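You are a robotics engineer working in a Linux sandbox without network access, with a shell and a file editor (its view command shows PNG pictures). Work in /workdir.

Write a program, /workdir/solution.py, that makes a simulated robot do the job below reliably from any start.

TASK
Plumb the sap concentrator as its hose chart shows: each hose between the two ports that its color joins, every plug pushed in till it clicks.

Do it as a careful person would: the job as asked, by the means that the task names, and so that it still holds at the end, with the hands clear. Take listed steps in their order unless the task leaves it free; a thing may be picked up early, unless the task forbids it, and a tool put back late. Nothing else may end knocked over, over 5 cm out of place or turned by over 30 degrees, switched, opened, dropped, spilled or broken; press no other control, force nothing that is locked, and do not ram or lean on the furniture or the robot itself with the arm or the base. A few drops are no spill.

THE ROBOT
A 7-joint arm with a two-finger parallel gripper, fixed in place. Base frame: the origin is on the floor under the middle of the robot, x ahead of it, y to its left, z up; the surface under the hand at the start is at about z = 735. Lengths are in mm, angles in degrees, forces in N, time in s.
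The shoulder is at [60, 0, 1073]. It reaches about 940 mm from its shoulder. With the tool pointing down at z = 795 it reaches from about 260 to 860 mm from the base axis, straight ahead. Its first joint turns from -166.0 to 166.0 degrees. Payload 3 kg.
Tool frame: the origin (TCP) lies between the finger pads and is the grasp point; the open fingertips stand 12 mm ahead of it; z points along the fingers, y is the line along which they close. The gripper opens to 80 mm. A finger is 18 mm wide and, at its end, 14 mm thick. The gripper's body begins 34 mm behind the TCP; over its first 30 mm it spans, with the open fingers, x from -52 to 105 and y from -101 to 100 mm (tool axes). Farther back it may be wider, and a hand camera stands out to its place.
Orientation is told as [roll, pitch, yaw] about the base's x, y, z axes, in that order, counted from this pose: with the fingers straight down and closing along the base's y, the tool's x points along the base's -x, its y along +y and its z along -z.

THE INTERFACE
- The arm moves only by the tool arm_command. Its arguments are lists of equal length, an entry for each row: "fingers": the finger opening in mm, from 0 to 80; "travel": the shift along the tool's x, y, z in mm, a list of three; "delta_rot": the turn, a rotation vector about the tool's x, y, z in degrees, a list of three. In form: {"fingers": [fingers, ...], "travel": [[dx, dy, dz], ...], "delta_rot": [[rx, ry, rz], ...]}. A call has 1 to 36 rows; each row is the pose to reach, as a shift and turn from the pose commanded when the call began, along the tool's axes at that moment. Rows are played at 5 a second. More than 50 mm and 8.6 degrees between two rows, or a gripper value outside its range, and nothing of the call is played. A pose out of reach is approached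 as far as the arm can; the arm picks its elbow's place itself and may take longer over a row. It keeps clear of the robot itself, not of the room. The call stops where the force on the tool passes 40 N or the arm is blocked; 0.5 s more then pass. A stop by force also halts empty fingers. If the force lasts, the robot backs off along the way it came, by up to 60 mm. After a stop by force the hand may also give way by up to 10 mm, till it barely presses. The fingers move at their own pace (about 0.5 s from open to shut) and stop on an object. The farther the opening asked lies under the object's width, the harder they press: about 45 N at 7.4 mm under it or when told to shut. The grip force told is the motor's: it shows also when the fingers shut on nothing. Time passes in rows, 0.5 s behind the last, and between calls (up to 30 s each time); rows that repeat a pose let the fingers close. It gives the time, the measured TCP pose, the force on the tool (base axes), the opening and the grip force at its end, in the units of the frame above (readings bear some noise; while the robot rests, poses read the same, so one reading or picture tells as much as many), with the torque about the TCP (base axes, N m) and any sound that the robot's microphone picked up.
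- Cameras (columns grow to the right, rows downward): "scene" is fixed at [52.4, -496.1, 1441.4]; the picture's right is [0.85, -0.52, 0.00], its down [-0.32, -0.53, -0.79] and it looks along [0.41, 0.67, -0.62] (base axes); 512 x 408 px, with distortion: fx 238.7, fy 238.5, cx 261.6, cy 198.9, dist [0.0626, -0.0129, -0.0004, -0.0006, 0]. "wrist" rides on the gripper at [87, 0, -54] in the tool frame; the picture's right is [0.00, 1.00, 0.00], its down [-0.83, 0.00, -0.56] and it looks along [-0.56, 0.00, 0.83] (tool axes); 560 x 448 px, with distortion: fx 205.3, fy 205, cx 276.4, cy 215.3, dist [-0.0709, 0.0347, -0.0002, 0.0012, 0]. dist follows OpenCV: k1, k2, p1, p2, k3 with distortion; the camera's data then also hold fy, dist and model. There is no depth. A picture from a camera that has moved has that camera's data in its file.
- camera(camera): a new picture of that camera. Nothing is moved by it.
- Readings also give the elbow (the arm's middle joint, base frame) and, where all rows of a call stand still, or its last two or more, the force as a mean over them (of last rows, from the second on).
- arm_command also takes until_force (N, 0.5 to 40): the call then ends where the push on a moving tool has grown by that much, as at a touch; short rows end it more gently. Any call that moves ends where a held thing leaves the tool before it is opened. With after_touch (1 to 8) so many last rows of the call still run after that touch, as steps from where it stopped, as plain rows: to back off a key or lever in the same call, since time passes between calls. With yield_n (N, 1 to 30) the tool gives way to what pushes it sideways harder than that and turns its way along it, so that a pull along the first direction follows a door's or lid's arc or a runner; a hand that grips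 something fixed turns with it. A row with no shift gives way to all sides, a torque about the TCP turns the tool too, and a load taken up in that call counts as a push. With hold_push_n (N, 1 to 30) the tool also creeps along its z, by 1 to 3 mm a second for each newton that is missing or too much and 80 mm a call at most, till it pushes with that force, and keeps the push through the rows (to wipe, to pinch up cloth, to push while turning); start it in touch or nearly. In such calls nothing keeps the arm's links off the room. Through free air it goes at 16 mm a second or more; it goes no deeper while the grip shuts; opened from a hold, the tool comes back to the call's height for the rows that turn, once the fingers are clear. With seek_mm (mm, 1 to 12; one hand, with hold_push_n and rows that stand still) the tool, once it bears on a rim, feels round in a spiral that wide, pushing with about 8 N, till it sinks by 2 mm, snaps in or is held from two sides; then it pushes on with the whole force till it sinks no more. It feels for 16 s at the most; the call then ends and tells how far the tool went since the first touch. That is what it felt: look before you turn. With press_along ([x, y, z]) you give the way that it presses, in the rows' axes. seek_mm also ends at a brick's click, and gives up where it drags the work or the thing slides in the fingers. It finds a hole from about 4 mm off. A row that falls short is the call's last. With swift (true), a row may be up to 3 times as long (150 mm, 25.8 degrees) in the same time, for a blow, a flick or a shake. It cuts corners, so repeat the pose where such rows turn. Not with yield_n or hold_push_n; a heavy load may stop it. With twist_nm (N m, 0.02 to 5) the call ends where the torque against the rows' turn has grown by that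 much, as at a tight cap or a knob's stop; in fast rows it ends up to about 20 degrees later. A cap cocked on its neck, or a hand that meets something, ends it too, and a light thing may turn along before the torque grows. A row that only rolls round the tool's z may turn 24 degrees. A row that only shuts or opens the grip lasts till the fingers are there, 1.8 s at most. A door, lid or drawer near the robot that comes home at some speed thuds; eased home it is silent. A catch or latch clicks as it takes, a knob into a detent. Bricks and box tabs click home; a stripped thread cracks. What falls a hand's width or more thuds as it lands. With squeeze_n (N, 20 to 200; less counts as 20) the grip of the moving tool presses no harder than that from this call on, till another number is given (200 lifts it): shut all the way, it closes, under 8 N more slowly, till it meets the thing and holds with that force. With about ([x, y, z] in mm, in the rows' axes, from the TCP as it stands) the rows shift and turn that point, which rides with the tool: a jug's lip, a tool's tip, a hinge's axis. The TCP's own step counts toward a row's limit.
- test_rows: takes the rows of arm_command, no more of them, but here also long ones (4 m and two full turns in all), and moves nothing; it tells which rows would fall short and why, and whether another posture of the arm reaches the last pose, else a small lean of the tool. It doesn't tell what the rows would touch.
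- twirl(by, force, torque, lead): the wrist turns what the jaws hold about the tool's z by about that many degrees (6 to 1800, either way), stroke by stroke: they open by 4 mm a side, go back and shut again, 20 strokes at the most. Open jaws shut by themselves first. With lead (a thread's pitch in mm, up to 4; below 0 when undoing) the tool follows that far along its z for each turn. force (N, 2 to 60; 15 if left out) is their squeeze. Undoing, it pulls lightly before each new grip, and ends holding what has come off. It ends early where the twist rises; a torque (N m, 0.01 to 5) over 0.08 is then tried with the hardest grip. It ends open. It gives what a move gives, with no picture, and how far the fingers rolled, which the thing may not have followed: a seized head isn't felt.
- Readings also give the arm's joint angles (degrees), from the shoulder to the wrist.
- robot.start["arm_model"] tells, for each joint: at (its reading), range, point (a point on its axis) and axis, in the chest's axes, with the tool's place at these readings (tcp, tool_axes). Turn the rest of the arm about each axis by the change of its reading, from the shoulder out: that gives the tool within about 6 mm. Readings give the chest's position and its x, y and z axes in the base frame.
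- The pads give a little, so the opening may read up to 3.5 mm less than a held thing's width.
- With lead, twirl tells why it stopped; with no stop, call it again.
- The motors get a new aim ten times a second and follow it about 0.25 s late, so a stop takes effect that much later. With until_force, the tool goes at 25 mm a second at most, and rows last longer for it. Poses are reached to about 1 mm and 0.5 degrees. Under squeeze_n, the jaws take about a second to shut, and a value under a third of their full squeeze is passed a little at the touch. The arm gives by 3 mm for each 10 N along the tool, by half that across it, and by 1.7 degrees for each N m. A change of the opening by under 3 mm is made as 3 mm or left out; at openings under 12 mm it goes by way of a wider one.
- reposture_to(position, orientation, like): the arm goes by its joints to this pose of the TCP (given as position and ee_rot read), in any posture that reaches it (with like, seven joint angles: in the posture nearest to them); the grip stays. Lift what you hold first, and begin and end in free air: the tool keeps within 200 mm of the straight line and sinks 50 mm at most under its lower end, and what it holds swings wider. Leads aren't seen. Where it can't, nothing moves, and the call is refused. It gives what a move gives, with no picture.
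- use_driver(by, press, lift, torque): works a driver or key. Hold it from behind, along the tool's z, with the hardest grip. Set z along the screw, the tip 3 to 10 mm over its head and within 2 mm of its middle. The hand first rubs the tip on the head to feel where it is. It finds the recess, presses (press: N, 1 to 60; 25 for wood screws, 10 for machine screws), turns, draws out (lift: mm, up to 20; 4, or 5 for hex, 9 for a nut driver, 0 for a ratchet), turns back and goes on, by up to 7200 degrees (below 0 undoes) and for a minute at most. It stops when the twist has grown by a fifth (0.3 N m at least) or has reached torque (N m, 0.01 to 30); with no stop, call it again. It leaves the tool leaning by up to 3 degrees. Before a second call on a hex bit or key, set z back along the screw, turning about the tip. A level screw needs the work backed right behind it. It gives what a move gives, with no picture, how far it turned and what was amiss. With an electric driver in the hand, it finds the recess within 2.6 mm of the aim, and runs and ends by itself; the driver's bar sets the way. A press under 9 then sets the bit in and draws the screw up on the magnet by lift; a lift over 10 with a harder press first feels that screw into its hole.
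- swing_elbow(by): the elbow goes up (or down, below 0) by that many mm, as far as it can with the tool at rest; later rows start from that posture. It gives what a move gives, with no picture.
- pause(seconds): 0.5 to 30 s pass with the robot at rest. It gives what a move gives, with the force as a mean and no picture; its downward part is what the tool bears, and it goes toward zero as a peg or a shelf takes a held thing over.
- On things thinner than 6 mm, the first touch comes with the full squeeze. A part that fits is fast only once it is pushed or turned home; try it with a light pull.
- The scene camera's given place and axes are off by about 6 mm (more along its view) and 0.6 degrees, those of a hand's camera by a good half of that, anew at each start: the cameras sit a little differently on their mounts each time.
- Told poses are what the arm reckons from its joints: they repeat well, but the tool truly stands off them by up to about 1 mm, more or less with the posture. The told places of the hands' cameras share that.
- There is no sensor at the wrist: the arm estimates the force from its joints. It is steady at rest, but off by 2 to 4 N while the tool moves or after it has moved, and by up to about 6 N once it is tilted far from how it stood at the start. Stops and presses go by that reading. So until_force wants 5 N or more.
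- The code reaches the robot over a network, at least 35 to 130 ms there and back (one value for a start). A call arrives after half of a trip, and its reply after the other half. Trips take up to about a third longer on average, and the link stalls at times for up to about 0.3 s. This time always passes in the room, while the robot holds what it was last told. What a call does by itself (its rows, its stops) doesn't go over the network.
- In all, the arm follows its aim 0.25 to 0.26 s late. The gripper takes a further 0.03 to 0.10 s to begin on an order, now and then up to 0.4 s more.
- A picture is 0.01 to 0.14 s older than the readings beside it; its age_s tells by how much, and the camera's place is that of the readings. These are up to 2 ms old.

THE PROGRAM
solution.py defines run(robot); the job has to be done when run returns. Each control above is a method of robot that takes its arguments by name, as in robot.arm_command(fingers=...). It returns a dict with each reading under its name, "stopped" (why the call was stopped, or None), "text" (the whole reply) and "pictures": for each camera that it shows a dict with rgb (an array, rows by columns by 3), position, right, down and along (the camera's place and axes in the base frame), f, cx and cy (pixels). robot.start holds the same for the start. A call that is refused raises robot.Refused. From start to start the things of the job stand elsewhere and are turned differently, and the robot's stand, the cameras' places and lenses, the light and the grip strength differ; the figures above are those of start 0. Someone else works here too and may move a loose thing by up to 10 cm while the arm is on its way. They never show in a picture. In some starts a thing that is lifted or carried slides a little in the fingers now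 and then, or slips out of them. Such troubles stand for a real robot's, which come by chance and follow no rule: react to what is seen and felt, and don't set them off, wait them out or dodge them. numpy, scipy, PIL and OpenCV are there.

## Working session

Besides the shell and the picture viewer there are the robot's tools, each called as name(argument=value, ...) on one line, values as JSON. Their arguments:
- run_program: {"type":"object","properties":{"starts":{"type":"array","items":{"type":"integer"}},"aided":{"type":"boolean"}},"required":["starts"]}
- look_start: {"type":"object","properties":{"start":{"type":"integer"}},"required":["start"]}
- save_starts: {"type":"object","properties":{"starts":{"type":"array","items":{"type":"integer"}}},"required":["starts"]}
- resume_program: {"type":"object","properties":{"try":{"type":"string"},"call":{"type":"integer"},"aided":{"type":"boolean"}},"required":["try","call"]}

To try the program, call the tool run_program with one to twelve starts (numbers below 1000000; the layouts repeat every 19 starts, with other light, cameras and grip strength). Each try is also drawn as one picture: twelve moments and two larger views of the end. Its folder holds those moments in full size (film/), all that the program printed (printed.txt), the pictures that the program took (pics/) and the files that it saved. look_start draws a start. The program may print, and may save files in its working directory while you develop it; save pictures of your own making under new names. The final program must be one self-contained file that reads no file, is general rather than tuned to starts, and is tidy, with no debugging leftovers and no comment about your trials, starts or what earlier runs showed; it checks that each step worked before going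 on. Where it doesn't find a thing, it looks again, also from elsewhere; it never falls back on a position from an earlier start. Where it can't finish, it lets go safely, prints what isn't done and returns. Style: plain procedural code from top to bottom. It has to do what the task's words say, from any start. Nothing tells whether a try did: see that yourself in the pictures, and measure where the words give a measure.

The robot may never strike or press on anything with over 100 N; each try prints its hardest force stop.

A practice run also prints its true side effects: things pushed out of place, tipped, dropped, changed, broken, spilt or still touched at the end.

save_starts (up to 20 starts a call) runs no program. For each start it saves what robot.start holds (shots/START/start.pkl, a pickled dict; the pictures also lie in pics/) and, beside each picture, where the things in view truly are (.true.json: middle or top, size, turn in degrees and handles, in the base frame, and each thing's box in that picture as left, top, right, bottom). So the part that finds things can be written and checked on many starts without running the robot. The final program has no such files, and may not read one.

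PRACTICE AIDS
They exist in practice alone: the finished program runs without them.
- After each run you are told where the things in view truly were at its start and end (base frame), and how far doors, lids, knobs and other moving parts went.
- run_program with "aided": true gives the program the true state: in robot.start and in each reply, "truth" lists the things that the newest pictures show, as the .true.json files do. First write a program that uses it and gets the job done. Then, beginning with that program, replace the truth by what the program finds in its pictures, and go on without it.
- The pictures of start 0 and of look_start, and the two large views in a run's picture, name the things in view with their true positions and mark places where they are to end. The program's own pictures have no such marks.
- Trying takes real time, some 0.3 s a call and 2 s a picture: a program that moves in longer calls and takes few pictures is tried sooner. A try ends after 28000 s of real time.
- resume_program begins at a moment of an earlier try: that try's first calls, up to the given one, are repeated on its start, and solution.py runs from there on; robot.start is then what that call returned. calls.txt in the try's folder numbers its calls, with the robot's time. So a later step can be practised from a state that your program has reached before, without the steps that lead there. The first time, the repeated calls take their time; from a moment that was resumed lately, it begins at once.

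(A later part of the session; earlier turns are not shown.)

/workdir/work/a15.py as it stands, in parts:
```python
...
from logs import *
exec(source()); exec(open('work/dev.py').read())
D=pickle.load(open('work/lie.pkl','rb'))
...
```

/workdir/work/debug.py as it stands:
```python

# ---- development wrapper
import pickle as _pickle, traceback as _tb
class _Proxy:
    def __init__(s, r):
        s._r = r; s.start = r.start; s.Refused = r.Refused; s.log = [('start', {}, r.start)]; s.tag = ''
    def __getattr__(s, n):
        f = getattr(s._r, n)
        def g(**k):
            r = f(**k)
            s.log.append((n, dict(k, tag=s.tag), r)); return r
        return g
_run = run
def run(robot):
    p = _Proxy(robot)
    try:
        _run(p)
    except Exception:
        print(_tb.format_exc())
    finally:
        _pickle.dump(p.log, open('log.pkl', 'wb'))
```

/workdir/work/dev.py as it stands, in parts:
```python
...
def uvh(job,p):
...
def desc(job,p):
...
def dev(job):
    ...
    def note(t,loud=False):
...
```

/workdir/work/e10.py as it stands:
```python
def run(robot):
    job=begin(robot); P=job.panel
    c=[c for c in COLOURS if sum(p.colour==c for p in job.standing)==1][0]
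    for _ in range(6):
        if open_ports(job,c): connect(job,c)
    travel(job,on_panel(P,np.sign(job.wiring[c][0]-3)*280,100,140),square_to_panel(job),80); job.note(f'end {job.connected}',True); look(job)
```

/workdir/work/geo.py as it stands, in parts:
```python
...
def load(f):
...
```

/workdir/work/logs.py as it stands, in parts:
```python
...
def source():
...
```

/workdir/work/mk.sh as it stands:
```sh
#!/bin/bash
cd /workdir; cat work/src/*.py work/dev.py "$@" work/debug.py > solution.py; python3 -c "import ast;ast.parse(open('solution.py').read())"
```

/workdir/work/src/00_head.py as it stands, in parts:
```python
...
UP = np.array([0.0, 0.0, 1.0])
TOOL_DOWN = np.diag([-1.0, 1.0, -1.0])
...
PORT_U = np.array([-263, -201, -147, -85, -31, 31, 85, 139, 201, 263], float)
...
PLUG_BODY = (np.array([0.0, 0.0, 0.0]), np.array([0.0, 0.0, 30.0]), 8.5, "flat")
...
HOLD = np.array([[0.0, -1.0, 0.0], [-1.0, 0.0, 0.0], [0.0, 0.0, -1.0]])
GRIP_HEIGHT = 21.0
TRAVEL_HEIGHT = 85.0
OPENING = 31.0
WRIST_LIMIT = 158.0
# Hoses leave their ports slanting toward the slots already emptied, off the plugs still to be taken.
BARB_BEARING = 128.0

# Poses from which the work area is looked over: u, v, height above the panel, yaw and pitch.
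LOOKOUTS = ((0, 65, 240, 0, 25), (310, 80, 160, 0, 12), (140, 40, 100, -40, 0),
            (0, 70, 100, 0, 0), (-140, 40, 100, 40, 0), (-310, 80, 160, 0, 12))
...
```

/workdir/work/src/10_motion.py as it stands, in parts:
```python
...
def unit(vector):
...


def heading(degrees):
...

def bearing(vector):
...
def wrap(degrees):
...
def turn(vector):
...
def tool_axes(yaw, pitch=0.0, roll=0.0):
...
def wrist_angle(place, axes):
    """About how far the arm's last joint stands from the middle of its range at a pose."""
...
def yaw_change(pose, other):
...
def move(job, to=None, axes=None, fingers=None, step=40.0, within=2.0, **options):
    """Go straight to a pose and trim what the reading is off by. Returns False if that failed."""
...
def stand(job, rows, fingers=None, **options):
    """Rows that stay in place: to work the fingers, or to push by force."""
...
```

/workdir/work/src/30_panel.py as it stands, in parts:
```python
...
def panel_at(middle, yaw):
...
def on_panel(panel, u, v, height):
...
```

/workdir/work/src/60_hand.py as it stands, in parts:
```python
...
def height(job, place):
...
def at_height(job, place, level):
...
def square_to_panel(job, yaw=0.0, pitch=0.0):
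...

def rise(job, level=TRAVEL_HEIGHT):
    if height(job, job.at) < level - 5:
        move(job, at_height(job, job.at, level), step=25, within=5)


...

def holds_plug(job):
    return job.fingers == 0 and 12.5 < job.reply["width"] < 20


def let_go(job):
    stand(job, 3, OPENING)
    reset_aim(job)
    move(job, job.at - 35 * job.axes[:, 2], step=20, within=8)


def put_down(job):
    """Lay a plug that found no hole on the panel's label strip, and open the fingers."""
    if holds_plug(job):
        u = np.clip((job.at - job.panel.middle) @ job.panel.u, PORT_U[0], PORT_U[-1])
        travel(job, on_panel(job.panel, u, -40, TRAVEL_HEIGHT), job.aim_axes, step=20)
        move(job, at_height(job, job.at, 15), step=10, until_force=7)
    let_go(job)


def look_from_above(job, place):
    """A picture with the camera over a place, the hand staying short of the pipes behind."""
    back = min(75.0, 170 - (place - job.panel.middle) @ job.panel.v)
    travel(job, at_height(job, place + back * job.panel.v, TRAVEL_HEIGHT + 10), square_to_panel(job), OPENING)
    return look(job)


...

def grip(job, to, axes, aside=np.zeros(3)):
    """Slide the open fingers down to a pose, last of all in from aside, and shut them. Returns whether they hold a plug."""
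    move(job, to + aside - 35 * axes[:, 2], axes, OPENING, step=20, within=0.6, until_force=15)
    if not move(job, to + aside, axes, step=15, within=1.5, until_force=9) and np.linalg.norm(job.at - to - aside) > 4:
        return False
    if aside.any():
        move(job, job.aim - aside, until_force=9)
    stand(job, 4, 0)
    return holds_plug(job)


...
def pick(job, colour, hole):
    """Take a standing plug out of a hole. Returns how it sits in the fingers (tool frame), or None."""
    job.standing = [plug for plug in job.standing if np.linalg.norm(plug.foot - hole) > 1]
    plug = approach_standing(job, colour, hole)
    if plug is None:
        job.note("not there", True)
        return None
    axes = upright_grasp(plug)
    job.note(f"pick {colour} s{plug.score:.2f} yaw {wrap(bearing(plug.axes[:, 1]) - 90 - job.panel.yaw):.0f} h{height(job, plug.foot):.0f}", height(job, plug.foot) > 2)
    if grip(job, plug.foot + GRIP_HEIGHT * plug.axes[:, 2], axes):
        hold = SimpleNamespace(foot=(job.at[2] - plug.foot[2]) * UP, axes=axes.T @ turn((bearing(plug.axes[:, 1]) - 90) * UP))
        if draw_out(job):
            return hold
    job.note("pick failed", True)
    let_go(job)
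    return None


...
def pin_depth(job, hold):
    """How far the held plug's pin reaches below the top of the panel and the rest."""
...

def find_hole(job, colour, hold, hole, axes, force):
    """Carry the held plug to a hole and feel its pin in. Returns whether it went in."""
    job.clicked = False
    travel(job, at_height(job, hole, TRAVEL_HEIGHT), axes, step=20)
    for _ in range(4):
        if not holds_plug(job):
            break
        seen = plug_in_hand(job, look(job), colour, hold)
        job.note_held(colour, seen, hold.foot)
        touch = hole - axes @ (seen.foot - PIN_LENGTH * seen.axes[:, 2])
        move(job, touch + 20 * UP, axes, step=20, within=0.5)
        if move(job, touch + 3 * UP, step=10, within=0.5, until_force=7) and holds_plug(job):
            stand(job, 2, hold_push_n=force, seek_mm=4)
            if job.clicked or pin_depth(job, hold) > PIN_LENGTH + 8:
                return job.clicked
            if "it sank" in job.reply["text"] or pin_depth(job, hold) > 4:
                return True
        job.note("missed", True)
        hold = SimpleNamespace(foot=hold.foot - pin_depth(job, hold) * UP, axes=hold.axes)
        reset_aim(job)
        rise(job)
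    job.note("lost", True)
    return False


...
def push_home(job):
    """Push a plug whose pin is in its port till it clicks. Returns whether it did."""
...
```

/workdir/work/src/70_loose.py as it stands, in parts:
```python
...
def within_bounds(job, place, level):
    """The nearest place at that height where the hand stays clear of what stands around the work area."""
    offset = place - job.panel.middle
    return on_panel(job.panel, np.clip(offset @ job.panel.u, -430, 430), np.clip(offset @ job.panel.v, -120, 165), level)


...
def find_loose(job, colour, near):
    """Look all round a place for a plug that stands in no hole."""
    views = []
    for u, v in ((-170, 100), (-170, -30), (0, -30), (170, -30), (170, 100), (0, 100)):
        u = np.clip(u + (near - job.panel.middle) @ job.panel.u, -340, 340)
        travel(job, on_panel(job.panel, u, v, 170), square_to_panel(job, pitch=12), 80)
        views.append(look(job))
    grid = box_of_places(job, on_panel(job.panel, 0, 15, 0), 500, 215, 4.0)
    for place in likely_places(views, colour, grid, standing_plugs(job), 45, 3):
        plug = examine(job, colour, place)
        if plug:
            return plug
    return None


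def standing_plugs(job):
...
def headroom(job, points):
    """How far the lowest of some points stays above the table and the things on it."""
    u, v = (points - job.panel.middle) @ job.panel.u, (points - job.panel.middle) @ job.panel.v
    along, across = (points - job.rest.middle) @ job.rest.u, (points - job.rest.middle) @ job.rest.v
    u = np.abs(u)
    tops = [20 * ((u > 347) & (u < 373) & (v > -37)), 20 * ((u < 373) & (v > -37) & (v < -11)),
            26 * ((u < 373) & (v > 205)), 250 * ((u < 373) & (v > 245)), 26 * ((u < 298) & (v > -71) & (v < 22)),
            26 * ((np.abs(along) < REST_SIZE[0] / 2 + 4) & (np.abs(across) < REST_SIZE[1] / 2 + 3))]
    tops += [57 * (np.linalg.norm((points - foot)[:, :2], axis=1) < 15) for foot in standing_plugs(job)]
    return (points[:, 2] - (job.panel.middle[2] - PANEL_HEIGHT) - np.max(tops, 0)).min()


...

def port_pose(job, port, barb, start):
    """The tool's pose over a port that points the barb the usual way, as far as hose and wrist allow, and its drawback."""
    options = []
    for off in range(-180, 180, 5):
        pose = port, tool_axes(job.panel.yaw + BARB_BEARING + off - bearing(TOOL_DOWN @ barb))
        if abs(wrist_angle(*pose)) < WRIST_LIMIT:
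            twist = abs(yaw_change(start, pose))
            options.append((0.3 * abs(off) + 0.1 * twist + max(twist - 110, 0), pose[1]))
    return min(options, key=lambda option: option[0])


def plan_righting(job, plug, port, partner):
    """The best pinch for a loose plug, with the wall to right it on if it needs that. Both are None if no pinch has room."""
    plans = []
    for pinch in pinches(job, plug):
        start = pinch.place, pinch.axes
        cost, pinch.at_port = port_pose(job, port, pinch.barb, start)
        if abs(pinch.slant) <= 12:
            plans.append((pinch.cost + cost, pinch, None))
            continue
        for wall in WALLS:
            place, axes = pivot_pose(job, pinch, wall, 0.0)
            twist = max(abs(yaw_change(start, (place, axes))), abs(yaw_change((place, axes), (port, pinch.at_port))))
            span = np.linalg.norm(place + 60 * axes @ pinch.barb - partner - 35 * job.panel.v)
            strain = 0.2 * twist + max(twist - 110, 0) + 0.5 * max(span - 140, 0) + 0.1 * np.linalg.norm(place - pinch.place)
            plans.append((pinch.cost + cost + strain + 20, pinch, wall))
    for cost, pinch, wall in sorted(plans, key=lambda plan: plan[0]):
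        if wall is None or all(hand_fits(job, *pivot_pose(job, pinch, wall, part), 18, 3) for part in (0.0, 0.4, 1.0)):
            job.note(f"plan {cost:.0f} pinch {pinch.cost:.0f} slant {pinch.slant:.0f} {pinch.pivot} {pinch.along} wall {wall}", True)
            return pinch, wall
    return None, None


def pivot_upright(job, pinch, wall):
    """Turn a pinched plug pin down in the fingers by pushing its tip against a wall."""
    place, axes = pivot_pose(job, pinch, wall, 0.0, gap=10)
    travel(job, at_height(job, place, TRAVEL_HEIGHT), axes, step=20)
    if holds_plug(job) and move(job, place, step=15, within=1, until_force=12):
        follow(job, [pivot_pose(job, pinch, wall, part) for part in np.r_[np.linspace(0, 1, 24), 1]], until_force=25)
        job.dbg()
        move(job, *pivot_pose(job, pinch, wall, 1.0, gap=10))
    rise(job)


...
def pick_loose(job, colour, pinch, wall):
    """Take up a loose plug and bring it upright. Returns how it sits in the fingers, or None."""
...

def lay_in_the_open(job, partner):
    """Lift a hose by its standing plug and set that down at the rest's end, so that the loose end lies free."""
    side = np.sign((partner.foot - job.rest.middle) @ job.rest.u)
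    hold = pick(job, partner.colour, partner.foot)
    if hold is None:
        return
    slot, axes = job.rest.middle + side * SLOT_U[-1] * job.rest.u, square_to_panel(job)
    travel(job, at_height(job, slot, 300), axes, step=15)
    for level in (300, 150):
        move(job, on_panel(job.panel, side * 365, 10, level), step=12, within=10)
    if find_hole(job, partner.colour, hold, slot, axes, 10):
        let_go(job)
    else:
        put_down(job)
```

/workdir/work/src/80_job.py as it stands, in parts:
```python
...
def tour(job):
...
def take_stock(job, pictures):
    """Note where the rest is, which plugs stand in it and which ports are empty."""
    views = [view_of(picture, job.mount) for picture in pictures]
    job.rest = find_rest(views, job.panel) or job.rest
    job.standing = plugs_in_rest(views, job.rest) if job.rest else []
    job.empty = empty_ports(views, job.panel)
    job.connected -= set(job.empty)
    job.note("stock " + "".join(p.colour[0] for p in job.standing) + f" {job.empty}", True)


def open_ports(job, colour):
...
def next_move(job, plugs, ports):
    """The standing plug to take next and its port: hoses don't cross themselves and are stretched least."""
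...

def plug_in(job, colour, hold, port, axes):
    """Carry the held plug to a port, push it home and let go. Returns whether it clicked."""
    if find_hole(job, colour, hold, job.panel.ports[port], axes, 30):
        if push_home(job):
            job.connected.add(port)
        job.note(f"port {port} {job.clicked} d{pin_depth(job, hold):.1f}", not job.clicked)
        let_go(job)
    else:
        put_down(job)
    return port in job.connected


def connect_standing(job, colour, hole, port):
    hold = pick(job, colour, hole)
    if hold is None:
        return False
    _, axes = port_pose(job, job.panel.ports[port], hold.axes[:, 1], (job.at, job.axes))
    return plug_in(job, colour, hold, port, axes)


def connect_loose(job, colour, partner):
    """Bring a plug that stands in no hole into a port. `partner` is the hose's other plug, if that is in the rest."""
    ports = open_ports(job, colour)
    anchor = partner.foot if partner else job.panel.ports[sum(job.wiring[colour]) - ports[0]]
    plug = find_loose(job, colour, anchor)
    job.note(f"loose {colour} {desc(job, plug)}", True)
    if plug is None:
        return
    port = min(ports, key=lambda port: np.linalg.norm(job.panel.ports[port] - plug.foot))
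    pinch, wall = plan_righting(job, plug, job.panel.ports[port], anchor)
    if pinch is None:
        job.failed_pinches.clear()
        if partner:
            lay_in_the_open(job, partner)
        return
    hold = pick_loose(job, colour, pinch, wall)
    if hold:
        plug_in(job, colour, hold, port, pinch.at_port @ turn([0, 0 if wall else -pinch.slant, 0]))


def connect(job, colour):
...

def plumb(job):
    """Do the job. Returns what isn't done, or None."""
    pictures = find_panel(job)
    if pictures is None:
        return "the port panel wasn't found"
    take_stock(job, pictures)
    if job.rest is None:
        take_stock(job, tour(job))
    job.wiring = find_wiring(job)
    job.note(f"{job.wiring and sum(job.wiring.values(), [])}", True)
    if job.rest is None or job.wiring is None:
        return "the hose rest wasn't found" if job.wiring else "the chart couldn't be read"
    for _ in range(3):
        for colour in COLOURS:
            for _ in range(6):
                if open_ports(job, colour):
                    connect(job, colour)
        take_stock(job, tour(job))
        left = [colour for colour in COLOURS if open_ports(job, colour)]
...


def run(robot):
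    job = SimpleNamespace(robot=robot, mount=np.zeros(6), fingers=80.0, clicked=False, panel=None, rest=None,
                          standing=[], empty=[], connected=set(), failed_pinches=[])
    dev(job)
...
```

View /workdir/work/g.png

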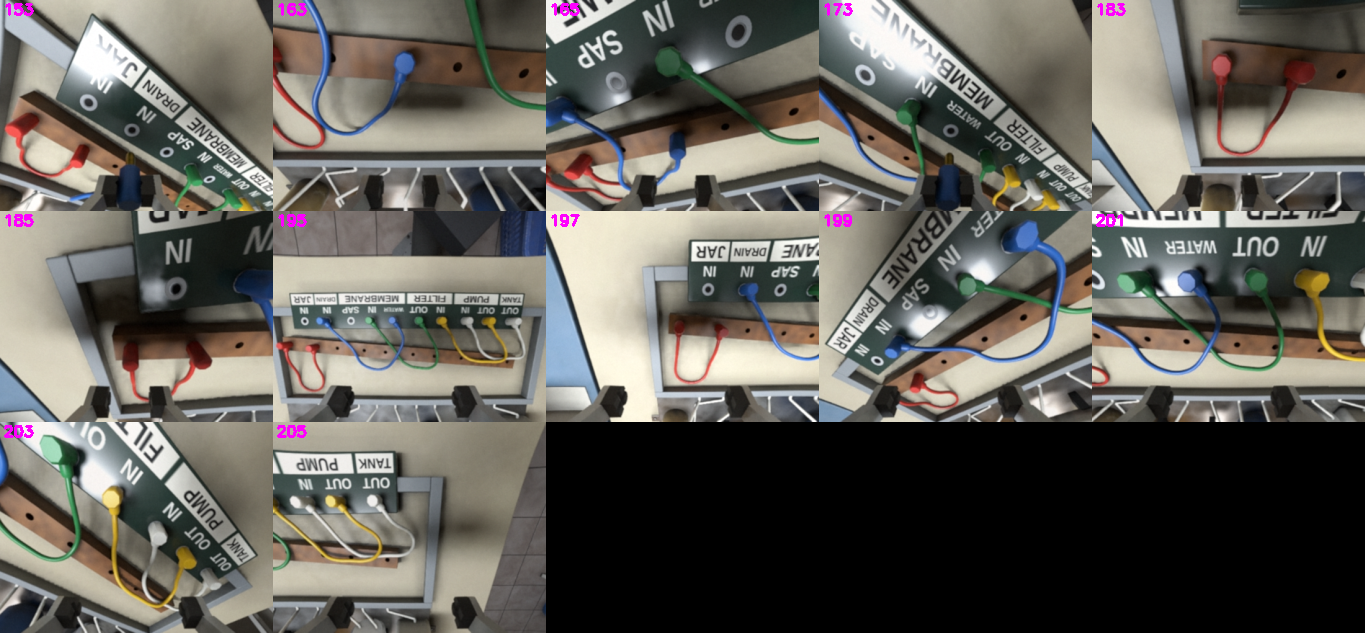

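```bash
cd /workdir; python3 - <<'E'
p='work/src/60_hand.py'; s=open(p).read()
a=s.index('def rise'); b=s.index('def holds_plug')
s=s[:a]+'''def in_panel_frame(job, places):
    offset = places - job.panel.middle
    return offset @ job.panel.u, offset @ job.panel.v


def holds_plug(job):
    return job.fingers == 0 and 12.5 < job.reply["width"] < 20


def guard(job):
    """A held plug is carried gently, in case its hose catches on something."""
    return {"until_force": 18} if holds_plug(job) else {}


def rise(job):
    return height(job, job.at) > TRAVEL_HEIGHT - 8 or move(job, at_height(job, job.at, TRAVEL_HEIGHT), step=25, within=5, **guard(job))


def travel(job, to, axes, fingers=None):
    """Cross over everything on the table, the wrist turning the way that its joint allows. Returns False if that failed."""
    if not rise(job):
        return False
    swing = yaw_change((job.aim, job.aim_axes), (to, axes))
    halfway = (job.aim + to) / 2, tool_axes(bearing(-job.aim_axes[:, 0]) + swing / 2)
    if abs(swing) > 150 and not move(job, *halfway, fingers, within=10, **guard(job)):
        return False
    return move(job, to, axes, fingers, **guard(job))


'''+s[s.index('def let_go'):]
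s=s.replace('''        u = np.clip((job.at - job.panel.middle) @ job.panel.u, PORT_U[0], PORT_U[-1])
        travel(job, on_panel(job.panel, u, -40, TRAVEL_HEIGHT), job.aim_axes, step=20)''','''        u = np.clip(in_panel_frame(job, job.at)[0], PORT_U[0], PORT_U[-1])
        travel(job, on_panel(job.panel, u, LANDING_V, TRAVEL_HEIGHT), job.aim_axes)''')
s=s.replace("back = min(75.0, 170 - (place - job.panel.middle) @ job.panel.v)","back = min(75.0, 170 - in_panel_frame(job, place)[1])")
s=s.replace('''def grip(job, to, axes, aside=np.zeros(3)):''','''def brush_off(job, top):
    """Sweep the shut fingers in just above a plug's top, so that no hose is left lying on it."""
    over, aside = top + 14.5 * UP, 30 * heading(job.panel.yaw + BARB_BEARING - 90)
    move(job, over + aside, fingers=3, within=0.6, until_force=12)
    move(job, over, within=0.6, until_force=12)
    stand(job, 3, OPENING)


def grip(job, to, axes, aside=np.zeros(3)):''')
s=s.replace('''    move(job, to + aside - 35 * axes[:, 2], axes, OPENING, step=20, within=0.6, until_force=15)
''','''    lead = min(35.0, np.linalg.norm(job.at - to))
    move(job, to + aside - lead * axes[:, 2], axes, OPENING, step=20, within=0.6, until_force=15)
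''')
s=s.replace('''    if grip(job, plug.foot + GRIP_HEIGHT * plug.axes[:, 2], axes):''','''    if job.snagged:
        brush_off(job, plug.foot + plug.axes @ PLUG_BODY[1])
        job.snagged = False
    if grip(job, plug.foot + GRIP_HEIGHT * plug.axes[:, 2], axes):''')
s=s.replace('''    travel(job, at_height(job, hole, TRAVEL_HEIGHT), axes, step=20)
    for _ in range(4):''','''    if not travel(job, at_height(job, hole, TRAVEL_HEIGHT), axes):
        job.note("snag", True)
        return False
    for _ in range(4):''')
open(p,'w').write(s)

p='work/src/00_head.py'; s=open(p).read()
s=s.replace("BARB_BEARING = 128.0\n","BARB_BEARING = 128.0\n# The line along the panel's top where a loose plug is easiest to take.\nLANDING_V = -30.0\n")
open(p,'w').write(s)

p='work/src/70_loose.py'; s=open(p).read()
s=s.replace('''    offset = place - job.panel.middle
    return on_panel(job.panel, np.clip(offset @ job.panel.u, -430, 430), np.clip(offset @ job.panel.v, -120, 165), level)''','''    u, v = in_panel_frame(job, place)
    return on_panel(job.panel, np.clip(u, -430, 430), np.clip(v, -120, 165), level)''')
s=s.replace("u = np.clip(u + (near - job.panel.middle) @ job.panel.u, -340, 340)","u = np.clip(u + in_panel_frame(job, near)[0], -340, 340)")
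s=s.replace("    u, v = (points - job.panel.middle) @ job.panel.u, (points - job.panel.middle) @ job.panel.v\n","    u, v = in_panel_frame(job, points)\n")
a=s.index('def port_pose'); b=s.index('def plan_righting')
s=s[:a]+'''def hose_in_the_way(job, hole, barb):
    """How much a hose that leaves a hole in this direction would cover other ports or plugs yet to be taken."""
    others = np.vstack([job.panel.ports] + [plug.foot for plug in job.standing]) - hole
    others = others[np.linalg.norm(others, axis=1) > 10]
    nearest = np.outer(np.clip(others @ barb, 0, 110), barb)
    return 4 * np.maximum(24 - np.linalg.norm(others - nearest, axis=1), 0).sum()


def port_pose(job, port, barb, start):
    """The tool's axes over a port that point the barb the usual way, as far as hoses and wrist allow, after their drawback."""
    options = []
    for off in range(-180, 180, 4):
        axes = tool_axes(job.panel.yaw + BARB_BEARING + off - bearing(TOOL_DOWN @ barb))
        if abs(wrist_angle(port, axes)) < WRIST_LIMIT:
            twist = abs(yaw_change(start, (port, axes)))
            options.append((0.3 * abs(off) + 0.1 * twist + max(twist - 110, 0) + hose_in_the_way(job, port, axes @ barb), axes))
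    return min(options, key=lambda option: option[0])


'''+s[b:]
s=s.replace("travel(job, at_height(job, place, TRAVEL_HEIGHT), axes, step=20)\n    if holds_plug(job) and move","if travel(job, at_height(job, place, TRAVEL_HEIGHT), axes) and holds_plug(job) and move")
a=s.index('def lay_in_the_open')
s=s[:a]+'''def plan_landing(job, holes, reach, barb):
    """The hole and the tool's axes for a held plug with which its hose's loose end, at `reach`, lies on the panel."""
    options = []
    for hole, yaw in product(holes, range(0, 360, 6)):
        axes = tool_axes(yaw)
        if abs(wrist_angle(hole, axes)) < WRIST_LIMIT:
            landing = hole + axes @ reach
            u, v = in_panel_frame(job, landing)
            crowding = sum(max(60 - np.linalg.norm(landing - foot), 0) for foot in standing_plugs(job))
            cost = (abs(v - LANDING_V) + max(abs(u) - 245, 0) + crowding + hose_in_the_way(job, hole, axes @ barb)
                    + 0.1 * abs(yaw_change((job.at, job.axes), (hole, axes))) + 15 * (hole is not holes[0]))
            options.append((cost, hole, axes))
    return min(options, key=lambda option: option[0])[1:]


def lay_on_panel(job, colour, hole, loose):
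    """Lift a hose by the plug in a hole and set that down again so that the loose end comes to lie on the panel."""
    hold = pick(job, colour, hole)
    if hold is None:
        return
    job.connected -= {port for port in job.wiring[colour] if np.linalg.norm(job.panel.ports[port] - hole) < 10}
    reach, barb = job.axes.T @ (0.93 * (loose.foot - hole) * [1, 1, 0]), hold.axes[:, 1]
    travel(job, at_height(job, hole, 300), job.aim_axes)
    hole, axes = plan_landing(job, [hole] + [job.panel.ports[port] for port in open_ports(job, colour)], reach, barb)
    job.note(f"lay {uvh(job, hole)} barb {wrap(bearing(axes @ barb) - job.panel.yaw):.0f} -> {uvh(job, hole + axes @ reach)}", True)
    hanging = axes @ (55 * unit(reach) + 55 * barb)
    for level in (300, 170):
        travel(job, at_height(job, hole + axes @ reach - hanging, level), axes)
    if find_hole(job, colour, hold, hole, axes, 10):
        let_go(job)
    else:
        put_down(job)

'''
open(p,'w').write(s)

p='work/src/80_job.py'; s=open(p).read()
a=s.index('def plug_in('); b=s.index('def plumb')
s=s[:a]+'''def plug_in(job, colour, hold, port, axes):
    """Carry the held plug to a port, push it home and let go. Returns False, without letting go, if its pin didn't get in."""
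    if not find_hole(job, colour, hold, job.panel.ports[port], axes, 30):
        return False
    if push_home(job):
        job.connected.add(port)
    job.note(f"port {port} {job.clicked} d{pin_depth(job, hold):.1f}", not job.clicked)
    let_go(job)
    return True


def connect_standing(job, colour, hole, port):
    """Bring a plug from a hole into a port, or else put it back. Returns whether it clicked."""
    hold = pick(job, colour, hole)
    if hold is None:
        return False
    taken = job.aim_axes
    _, axes = port_pose(job, job.panel.ports[port], hold.axes[:, 1], (job.at, taken))
    if not plug_in(job, colour, hold, port, axes):
        job.snagged = holds_plug(job)
        if job.snagged and find_hole(job, colour, hold, hole, taken, 10):
            let_go(job)
        else:
            put_down(job)
    return port in job.connected


def connect_loose(job, colour, partner):
    """Bring a plug that stands in no hole into a port. `partner` is the hole with the hose's other plug, if there is one."""
    ports = open_ports(job, colour)
    anchor = job.panel.ports[ports[0]] if partner is None else partner
    plug = find_loose(job, colour, anchor)
    job.note(f"loose {colour} {desc(job, plug)}", True)
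    if plug is None:
        return
    port = min((port for port in ports if partner is None or np.linalg.norm(job.panel.ports[port] - partner) > 10),
               key=lambda port: np.linalg.norm(job.panel.ports[port] - plug.foot))
    pinch, wall = plan_righting(job, plug, job.panel.ports[port], anchor)
    if pinch is None:
        job.failed_pinches.clear()
        if partner is not None:
            lay_on_panel(job, colour, partner, plug)
        return
    hold = pick_loose(job, colour, pinch, wall)
    if hold and not plug_in(job, colour, hold, port, pinch.at_port @ turn([0, 0 if wall else -pinch.slant, 0])):
        put_down(job)


def connect(job, colour):
    """Bring one more plug of a colour into its port. After anything unusual, look everything over anew."""
    ports = open_ports(job, colour)
    standing = [plug for plug in job.standing if plug.colour == colour]
    if len(standing) >= len(ports):
        if connect_standing(job, colour, *next_move(job, standing, ports)):
            return
    elif not any(connect_standing(job, colour, job.panel.ports[port], port) for port in ports if port not in job.empty):
        holes = [plug.foot for plug in standing] + [job.panel.ports[port] for port in job.wiring[colour] if port not in ports]
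        connect_loose(job, colour, holes[0] if holes else None)
    take_stock(job, tour(job))


'''+s[b:]
s=s.replace("failed_pinches=[])","failed_pinches=[], snagged=False)")
open(p,'w').write(s)
p='work/dev.py'; s=open(p).read()
s=s.replace("failed_pinches=[]","failed_pinches=[],snagged=False")
open(p,'w').write(s)
E
grep -n "step=" work/src/[78]*.py; cat > work/a18.py <<'E'
import sys,time; sys.path.insert(0,'work')
from logs import *
exec(source()); exec(open('work/dev.py').read())
D=pickle.load(open('work/lie.pkl','rb'))
for s,yaw in ((2,-4),(4,-5),(5,-7),(14,25)):
  d=D[s]; P=panel_at(d['middle'],d['yaw']); c=d['colour']
  partner=[f for k,f in d['standing'] if k==c][0]
  job=SimpleNamespace(panel=P,connected=set() if c=='white' else {0,1,2,3,4,5,6,8},rest=SimpleNamespace(**d['rest']),standing=[SimpleNamespace(colour=k,foot=f) for k,f in d['standing'] if k!=c and c=='white'])
  job.at=partner+47*UP; job.axes=square_to_panel(job,yaw)
  reach=job.axes.T@(0.93*(d['foot']-partner)*[1,1,0]); barb=HOLD.T[:,1]
  hole,axes=plan_landing(job,[partner]+[P.ports[k] for k in ((0,2) if c=='white' else (7,9))],reach,barb)
  print(s,uvh(job,hole),round(wrap(bearing(axes@barb)-P.yaw)),uvh(job,hole+axes@reach))
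E
python3 work/a18.py
```

```text
work/src/70_loose.py:152:    if travel(job, at_height(job, place, TRAVEL_HEIGHT), axes) and holds_plug(job) and move(job, place, step=15, within=1, until_force=12):
2 [139.  -0.   0.] 69 [253.6 -35.9   0. ]
4 [-219.9   62.9    0. ] -153 [-167.1  -29.4    0. ]
5 [220.7  63.5   0. ] 21 [248.2 -26.7   0. ]
14 [-223.6   62.9    0. ] -141 [-176.8  -33.     0. ]
```

```bash
cd /workdir; python3 - <<'E'
p='work/src/70_loose.py'; s=open(p).read()
s=s.replace('''            cost = (abs(v - LANDING_V) + max(abs(u) - 245, 0) + crowding + hose_in_the_way(job, hole, axes @ barb)
                    + 0.1 * abs(yaw_change((job.at, job.axes), (hole, axes))) + 15 * (hole is not holes[0]))''','''            cost = (0.04 * ((v - LANDING_V) ** 2 + max(abs(u) - 245, 0) ** 2) + crowding + hose_in_the_way(job, hole, axes @ barb)
                    + 0.2 * abs(yaw_change((job.at, job.axes), (hole, axes))) + 20 * (hole is not holes[0]))''')
s=s.replace('''    job.connected -= {port for port in job.wiring[colour] if np.linalg.norm(job.panel.ports[port] - hole) < 10}
''','''    job.connected.discard(port_at(job, hole))
''')
s=s.replace('''    if find_hole(job, colour, hold, hole, axes, 10):
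        let_go(job)
    else:
        put_down(job)
''','''    if not plug_in(job, colour, hold, hole, axes):
        put_down(job)
''')
open(p,'w').write(s)

p='work/src/60_hand.py'; s=open(p).read()
s=s.replace("def find_hole(job, colour, hold, hole, axes, force):","def find_hole(job, colour, hold, hole, axes):")
s=s.replace("stand(job, 2, hold_push_n=force, seek_mm=4)","stand(job, 2, hold_push_n=10 if port_at(job, hole) is None else 30, seek_mm=4)")
s=s.replace('''def holds_plug(job):''','''def port_at(job, place):
    distances = np.linalg.norm(job.panel.ports - place, axis=1)
    return int(distances.argmin()) if distances.min() < 10 else None


def holds_plug(job):''')
s=s.rstrip('\n')+'''


def plug_in(job, colour, hold, hole, axes):
    """Set the held plug into a slot, or push it home in a port, and let go. Returns False if its pin didn't get in."""
    if not find_hole(job, colour, hold, hole, axes):
        return False
    port = port_at(job, hole)
    if port is not None and push_home(job):
        job.connected.add(port)
    job.note(f"port {port} {job.clicked} d{pin_depth(job, hold):.1f}", not job.clicked)
    let_go(job)
    return True

'''
open(p,'w').write(s)

p='work/src/80_job.py'; s=open(p).read()
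a=s.index('def plug_in('); b=s.index('def connect_standing')
s=s[:a]+s[b:]
s=s.replace('''    if not plug_in(job, colour, hold, port, axes):
        job.snagged = holds_plug(job)
        if job.snagged and find_hole(job, colour, hold, hole, taken, 10):
            let_go(job)
        else:
            put_down(job)''','''    if not plug_in(job, colour, hold, job.panel.ports[port], axes):
        job.snagged = holds_plug(job)
        if not (job.snagged and plug_in(job, colour, hold, hole, taken)):
            put_down(job)''')
s=s.replace('''    port = min((port for port in ports if partner is None or np.linalg.norm(job.panel.ports[port] - partner) > 10),
               key=lambda port: np.linalg.norm(job.panel.ports[port] - plug.foot))
    pinch, wall = plan_righting(job, plug, job.panel.ports[port], anchor)''','''    port = min(job.panel.ports[ports], key=lambda port: np.linalg.norm(port - plug.foot))
    pinch, wall = plan_righting(job, plug, port, anchor)''')
open(p,'w').write(s)
E
python3 work/a18.py;  work/mk.sh work/e10.py
```

```text
2 [139.  -0.   0.] 69 [253.6 -35.9   0. ]
4 [-219.9   62.9    0. ] 159 [-253.2  -38.1    0. ]
5 [220.7  63.5   0. ] 21 [248.2 -26.7   0. ]
14 [-223.6   62.9    0. ] 177 [-253.   -39.6    0. ]
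```

run_program(starts=[2,4,5,14], aided=true)

```text
start 2: the program ran to its end; ended at 235 s after 144 calls; force stops 0; side effects: none; picture: runs/020_start2/film.png
truly, at the start (base frame, mm): white hose middle [337.0, 624.0, 750.0]; white hose plug middle [258.0, 606.0, 766.0], turned -46.0 degrees; white hose plug middle [308.0, 554.0, 766.0], turned -46.0 degrees; yellow hose middle [427.0, 532.0, 751.0]; yellow hose plug middle [347.0, 514.0, 766.0], turned -46.0 degrees; yellow hose plug middle [397.0, 462.0, 766.0], turned -46.0 degrees; green hose middle [516.0, 441.0, 750.0]; green hose plug middle [436.0, 421.0, 766.0], turned -46.0 degrees; green hose plug middle [485.0, 369.0, 766.0], turned -46.0 degrees; blue hose middle [605.0, 349.0, 750.0]; blue hose plug middle [524.0, 329.0, 766.0], turned -46.0 degrees; blue hose plug middle [574.0, 277.0, 766.0], turned -46.0 degrees; red hose middle [694.0, 236.0, 769.0]; red hose plug middle [613.0, 236.0, 766.0], turned -50.0 degrees; red hose plug middle [694.0, 141.0, 745.0], turned -49.0 degrees; hose rest middle [457.0, 392.0, 748.0], turned -46.0 degrees
truly, at the end (base frame, mm): white hose middle [337.0, 624.0, 750.0]; white hose plug middle [258.0, 606.0, 766.0], turned -46.0 degrees; white hose plug middle [308.0, 554.0, 766.0], turned -46.0 degrees; yellow hose middle [427.0, 532.0, 751.0]; yellow hose plug middle [347.0, 513.0, 766.0], turned -46.0 degrees; yellow hose plug middle [396.0, 461.0, 766.0], turned -47.0 degrees; green hose middle [516.0, 440.0, 750.0]; green hose plug middle [435.0, 421.0, 766.0], turned -46.0 degrees; green hose plug middle [485.0, 369.0, 766.0], turned -47.0 degrees; blue hose middle [605.0, 349.0, 750.0]; blue hose plug middle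 [523.0, 328.0, 766.0], turned -46.0 degrees; blue hose plug middle [573.0, 276.0, 766.0], turned -46.0 degrees; red hose middle [595.0, 224.0, 770.0]; red hose plug middle [496.0, 210.0, 766.0], turned -67.0 degrees; red hose plug middle [578.0, 127.0, 766.0], turned 2.0 degrees; hose rest middle [456.0, 392.0, 748.0], turned -46.0 degrees
14 stock wwyyggbbr [0, 1, 2, 3, 4, 5, 6, 7, 8, 9] 
33 loose red s0.88 uvh [330.  96. -16.] tilt 91 top -94 barb 176 el 10 
46 lay [205.8  97.6   0. ] barb 3 -> [ 2.256e+02 -2.120e+01  2.000e-01] 
54 port None False d19.9 t=88.2 uvh=[206.  100.6  20.7] w=16.6 F=[-0.6, 1.5, 0.3] stopped in row 2: it sank and bea
69 stock wwyyggbbr [0, 1, 2, 3, 4, 5, 6, 7, 9] 
87 loose red s0.87 uvh [215. -22.   9.] tilt 87 top 180 barb 89 el 6 
87 plan 166 pinch 64 slant -75 [-4.   0.   5.5] 24.0 wall (240, -68, 90) 
   93 [190. -27.  14.] 15.9 [-0.7, 2.0, -0.5]  tilt 90 [-23.   5.  10.]
   98 [240. -76.  32.] 15.6 [-4.3, -3.7, 0.1]  tilt 2 [-3.  5. 26.]
101 upright 0.51 [0.22 0.22 0.2  0.3  0.23 0.09] 
122 stock wwyyggbbr [0, 1, 2, 3, 4, 5, 6, 7, 8] 
143 end {9, 7}

start 4: the program ran to its end; ended at 235 s after 146 calls; force stops 0; side effects: none; picture: runs/020_start4/film.png
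truly, at the start (base frame, mm): white hose middle [353.0, 623.0, 751.0]; white hose plug middle [244.0, 630.0, 745.0], turned -160.0 degrees; white hose plug middle [320.0, 545.0, 766.0], turned -50.0 degrees; yellow hose middle [443.0, 539.0, 751.0]; yellow hose plug middle [359.0, 506.0, 766.0], turned -45.0 degrees; yellow hose plug middle [410.0, 455.0, 766.0], turned -45.0 degrees; green hose middle [533.0, 448.0, 751.0]; green hose plug middle [450.0, 415.0, 766.0], turned -45.0 degrees; green hose plug middle [501.0, 365.0, 766.0], turned -45.0 degrees; blue hose middle [624.0, 358.0, 751.0]; blue hose plug middle [540.0, 325.0, 766.0], turned -45.0 degrees; blue hose plug middle [591.0, 274.0, 766.0], turned -45.0 degrees; red hose middle [714.0, 267.0, 751.0]; red hose plug middle [631.0, 234.0, 766.0], turned -45.0 degrees; red hose plug middle [682.0, 184.0, 766.0], turned -45.0 degrees
truly, at the end (base frame, mm): white hose middle [310.0, 567.0, 781.0]; white hose plug middle [243.0, 533.0, 766.0], turned -8.0 degrees; white hose plug middle [325.0, 451.0, 766.0], turned -3.0 degrees; yellow hose middle [442.0, 538.0, 751.0]; yellow hose plug middle [359.0, 506.0, 766.0], turned -45.0 degrees; yellow hose plug middle [409.0, 455.0, 766.0], turned -45.0 degrees; green hose middle [532.0, 448.0, 751.0]; green hose plug middle [449.0, 415.0, 766.0], turned -45.0 degrees; green hose plug middle [500.0, 364.0, 766.0], turned -45.0 degrees; blue hose middle [623.0, 358.0, 751.0]; blue hose plug middle [540.0, 325.0, 766.0], turned -45.0 degrees; blue hose plug middle [591.0, 274.0, 766.0], turned -45.0 degrees; red hose middle [714.0, 267.0, 751.0]; red hose plug middle [630.0, 235.0, 766.0], turned -45.0 degrees; red hose plug middle [681.0, 184.0, 766.0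], turned -45.0 degrees; hose rest middle [471.0, 386.0, 748.0], turned -45.0 degrees
14 stock wyyggbbrr [0, 1, 2, 3, 4, 5, 6, 7, 8, 9] 
32 loose white s0.92 uvh [-335.   73.  -15.] tilt 74 top 98 barb 0 el 26 
44 lay [-221.   63.    0.] barb 165 -> [-2.452e+02 -4.350e+01  2.000e-01] 
54 port None False d20.1 t=89.1 uvh=[-221.6   61.3   21.7] w=16.5 F=[2.8, 1.2, -0.1] stopped in row 2: it sank and 
69 stock wyyggbbrr [0, 1, 2, 3, 4, 5, 6, 7, 8, 9] 
87 loose white s0.81 uvh [-241.  -44.   10.] tilt 74 top -173 barb 96 el 4 
87 plan 123 pinch 53 slant 50 [4.  0.  5.5] 24.0 wall (-369, 20, 0) 
   94 [-265.  -51.   18.] 15.7 [2.4, 1.3, -0.8]  tilt 78 [20. -5. 19.]
   99 [-378.   19.   35.] 15.7 [-2.4, 6.2, 0.0]  tilt 2 [ 3. -5. 27.]
102 upright 0.64 [0.47 0.47 0.44 0.49 0.43 0.39] 
123 stock wyyggbbrr [1, 2, 3, 4, 5, 6, 7, 8, 9] 
145 end {0, 2}

start 5: the program ran to its end; ended at 233 s after 151 calls; force stops 0; side effects: none; picture: runs/020_start5/film.png
truly, at the start (base frame, mm): white hose middle [281.0, 771.0, 751.0]; white hose plug middle [198.0, 738.0, 766.0], turned -45.0 degrees; white hose plug middle [249.0, 687.0, 766.0], turned -45.0 degrees; yellow hose middle [372.0, 680.0, 751.0]; yellow hose plug middle [288.0, 648.0, 766.0], turned -45.0 degrees; yellow hose plug middle [339.0, 597.0, 766.0], turned -45.0 degrees; green hose middle [462.0, 590.0, 751.0]; green hose plug middle [379.0, 557.0, 766.0], turned -45.0 degrees; green hose plug middle [430.0, 506.0, 766.0], turned -45.0 degrees; blue hose middle [553.0, 499.0, 751.0]; blue hose plug middle [469.0, 467.0, 766.0], turned -45.0 degrees; blue hose plug middle [520.0, 416.0, 766.0], turned -45.0 degrees; red hose middle [627.0, 342.0, 759.0]; red hose plug middle [561.0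, 376.0, 766.0], turned -52.0 degrees; red hose plug middle [619.0, 283.0, 743.0], turned 96.0 degrees
truly, at the end (base frame, mm): white hose middle [281.0, 771.0, 751.0]; white hose plug middle [197.0, 739.0, 766.0], turned -46.0 degrees; white hose plug middle [248.0, 688.0, 766.0], turned -46.0 degrees; yellow hose middle [372.0, 680.0, 751.0]; yellow hose plug middle [287.0, 648.0, 766.0], turned -46.0 degrees; yellow hose plug middle [338.0, 597.0, 766.0], turned -46.0 degrees; green hose middle [462.0, 590.0, 751.0]; green hose plug middle [378.0, 558.0, 766.0], turned -46.0 degrees; green hose plug middle [429.0, 507.0, 766.0], turned -46.0 degrees; blue hose middle [552.0, 499.0, 751.0]; blue hose plug middle [468.0, 468.0, 766.0], turned -46.0 degrees; blue hose plug middle [519.0, 416.0, 766.0], turned -46.0 degrees; red hose middle [530.0, 396.0, 783.0]; red hose plug middle [458.0, 390.0, 766.0], turned -27.0 degrees; red hose plug middle [538.0, 300.0, 766.0], turned 70.0 degrees; hose rest middle [400.0, 529.0, 748.0], turned -45.0 degrees
14 stock wwyyggbbr [0, 1, 2, 3, 4, 5, 6, 7, 8, 9] 
32 loose red s0.57 uvh [326.  43. -18.] tilt 84 top 36 barb -54 el 1 
44 lay [219.  63.   0.] barb 21 -> [246.4 -28.4   0. ] 
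55 port None False d20.1 t=89.7 uvh=[218.3  62.4  20.3] w=16.6 F=[-0.7, 0.5, 1.0] stopped in row 2: it sank and bea
70 stock wwyyggbbr [0, 1, 2, 3, 4, 5, 6, 7, 8, 9] 
89 loose red s0.85 uvh [249. -28.   8.] tilt 90 top -27 barb -117 el -7 
89 plan 163 pinch 66 slant -78 [-4.  0.  8.] 24.0 wall (270, -68, 90) 
   97 [273. -36.  16.] 15.8 [-0.9, 0.2, -0.4]  tilt 89 [-21.   5.  13.]
   103 [270. -75.  36.] 15.8 [-4.2, -3.6, 1.7]  tilt 1 [-1.  5. 28.]
106 upright 0.33 [0.15 0.25 0.13 0.26 0.16 0.07] 
128 stock wwyyggbbr [0, 1, 2, 3, 4, 5, 6, 7, 8] 
150 end {9, 7}

start 14: the program ran to its end; ended at 233 s after 143 calls; force stops 0; side effects: none; picture: runs/020_start14/film.png
truly, at the start (base frame, mm): white hose middle [257.0, 545.0, 768.0]; white hose plug middle [318.0, 477.0, 766.0], turned -20.0 degrees; yellow hose middle [443.0, 468.0, 751.0]; yellow hose plug middle [359.0, 435.0, 766.0], turned -45.0 degrees; yellow hose plug middle [410.0, 384.0, 766.0], turned -45.0 degrees; green hose middle [533.0, 377.0, 751.0]; green hose plug middle [450.0, 345.0, 766.0], turned -45.0 degrees; green hose plug middle [501.0, 294.0, 766.0], turned -45.0 degrees; blue hose middle [624.0, 287.0, 751.0]; blue hose plug middle [540.0, 254.0, 766.0], turned -45.0 degrees; blue hose plug middle [591.0, 203.0, 766.0], turned -45.0 degrees; red hose middle [714.0, 196.0, 751.0]; red hose plug middle [631.0, 164.0, 766.0], turned -45.0 degrees; red hose plug middle [682.0, 113.0, 766.0], turned -45.0 degrees; hose rest middle [472.0, 316.0, 748.0], turned -45.0 degrees
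truly, at the end (base frame, mm): white hose middle [282.0, 434.0, 768.0]; white hose plug middle [247.0, 458.0, 767.0], turned -77.0 degrees; white hose plug middle [325.0, 380.0, 766.0], turned -4.0 degrees; yellow hose middle [443.0, 468.0, 751.0]; yellow hose plug middle [361.0, 435.0, 766.0], turned -44.0 degrees; yellow hose plug middle [411.0, 384.0, 766.0], turned -44.0 degrees; green hose middle [533.0, 377.0, 751.0]; green hose plug middle [450.0, 344.0, 766.0], turned -44.0 degrees; green hose plug middle [502.0, 293.0, 766.0], turned -44.0 degrees; blue hose middle [624.0, 286.0, 751.0]; blue hose plug middle [541.0, 253.0, 766.0], turned -44.0 degrees; blue hose plug middle [592.0, 202.0, 766.0], turned -44.0 degrees; red hose middle [714.0, 196.0, 751.0]; red hose plug middle [631.0, 163.0, 766.0], turned -44.0 degrees; red hose plug middle [682.0, 112.0, 766.0], turned -45.0 degrees; hose rest middle [473.0, 315.0, 748.0], turned -45.0 degrees
15 stock wyyggbbrr [0, 1, 2, 3, 4, 5, 6, 7, 8, 9] 
33 loose white s0.87 uvh [-330.   40.  -16.] tilt 91 top 55 barb -35 el 13 
45 lay [-221.   63.    0.] barb 177 -> [-251.8  -42.5   -0.7] 
53 port None False d20.1 t=87.6 uvh=[-222.5   59.6   21.2] w=16.6 F=[1.3, -1.5, 1.9] stopped in row 2: it sank and 
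68 stock wyyggbbrr [0, 1, 2, 3, 4, 5, 6, 7, 8, 9] 
86 loose white s0.54 uvh [-236.  -53.   10.] tilt 89 top 95 barb 4 el 34 
86 plan 160 pinch 78 slant 76 [4. 0. 8.] 24.0 wall (-369, 50, 0) 
   92 [-244.  -29.   15.] 15.7 [2.1, 1.0, 0.6]  tilt 91 [26. -5.  8.]
   97 [-378.   50.   37.] 15.7 [-4.8, 3.7, 2.7]  tilt 1 [ 6. -5. 28.]
100 upright 0.52 [0.43 0.46 0.42 0.49 0.42 0.4 ] 
122 stock wyyggbbrr [2, 3, 4, 5, 6, 7, 8, 9] 
142 end {0, 2}
```

```bash
cd /workdir
sed -i 's/ + f" {job.empty}", True)/ + f" {job.empty}")/; s/job.note(f"{job.wiring and sum(job.wiring.values(), \[\])}", True)/job.note(f"{job.wiring and sum(job.wiring.values(), [])}", str(job.wiring and sum(job.wiring.values(), [])) != "[0, 2, 1, 3, 4, 6, 5, 8, 7, 9]")/' work/src/80_job.py
sed -i 's/d{pin_depth(job, hold):.1f}", not job.clicked)/d{pin_depth(job, hold):.1f}", not job.clicked and port is not None)/' work/src/60_hand.py
sed -i '/^    job.dbg()$/d; /^        job.dbg()$/d' work/src/70_loose.py
sed -i 's/job.note(f"lay \(.*\), True)/job.note(f"lay \1)/; s/job.note(f"upright \(.*\), True)/job.note(f"upright \1, upright < max(slanted))/' work/src/70_loose.py
grep -n "job.note\|dbg" work/src/*.py | cut -c1-140; work/mk.sh; mkdir -p work/bak; cp -r work/src work/bak/src_021
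```

```text
work/src/60_hand.py:142:        job.note("not there", True)
work/src/60_hand.py:145:    job.note(f"pick {colour} s{plug.score:.2f} yaw {wrap(bearing(plug.axes[:, 1]) - 90 - job.panel.yaw):.0f} h{heigh
work/src/60_hand.py:153:    job.note("pick failed", True)
work/src/60_hand.py:174:        job.note("snag", True)
work/src/60_hand.py:180:        job.note_held(colour, seen, hold.foot)
work/src/60_hand.py:189:        job.note("missed", True)
work/src/60_hand.py:193:    job.note("lost", True)
work/src/60_hand.py:226:    job.note(f"port {port} {job.clicked} d{pin_depth(job, hold):.1f}", not job.clicked and port is not None)
work/src/70_loose.py:144:            job.note(f"plan {cost:.0f} pinch {pinch.cost:.0f} slant {pinch.slant:.0f} {pinch.pivot} {pinch.along} w
work/src/70_loose.py:168:        job.note("pinch failed", True)
work/src/70_loose.py:177:    job.note(f"upright {upright:.2f} {np.round(slanted, 2)}", upright < max(slanted))
work/src/70_loose.py:208:    job.note(f"lay {uvh(job, hole)} barb {wrap(bearing(axes @ barb) - job.panel.yaw):.0f} -> {uvh(job, hole + axes 
work/src/80_job.py:49:    job.note("stock " + "".join(p.colour[0] for p in job.standing) + f" {job.empty}")
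work/src/80_job.py:85:    job.note(f"loose {colour} {desc(job, plug)}", True)
work/src/80_job.py:122:    job.note(f"{job.wiring and sum(job.wiring.values(), [])}", str(job.wiring and sum(job.wiring.values(), [])) != "[
```

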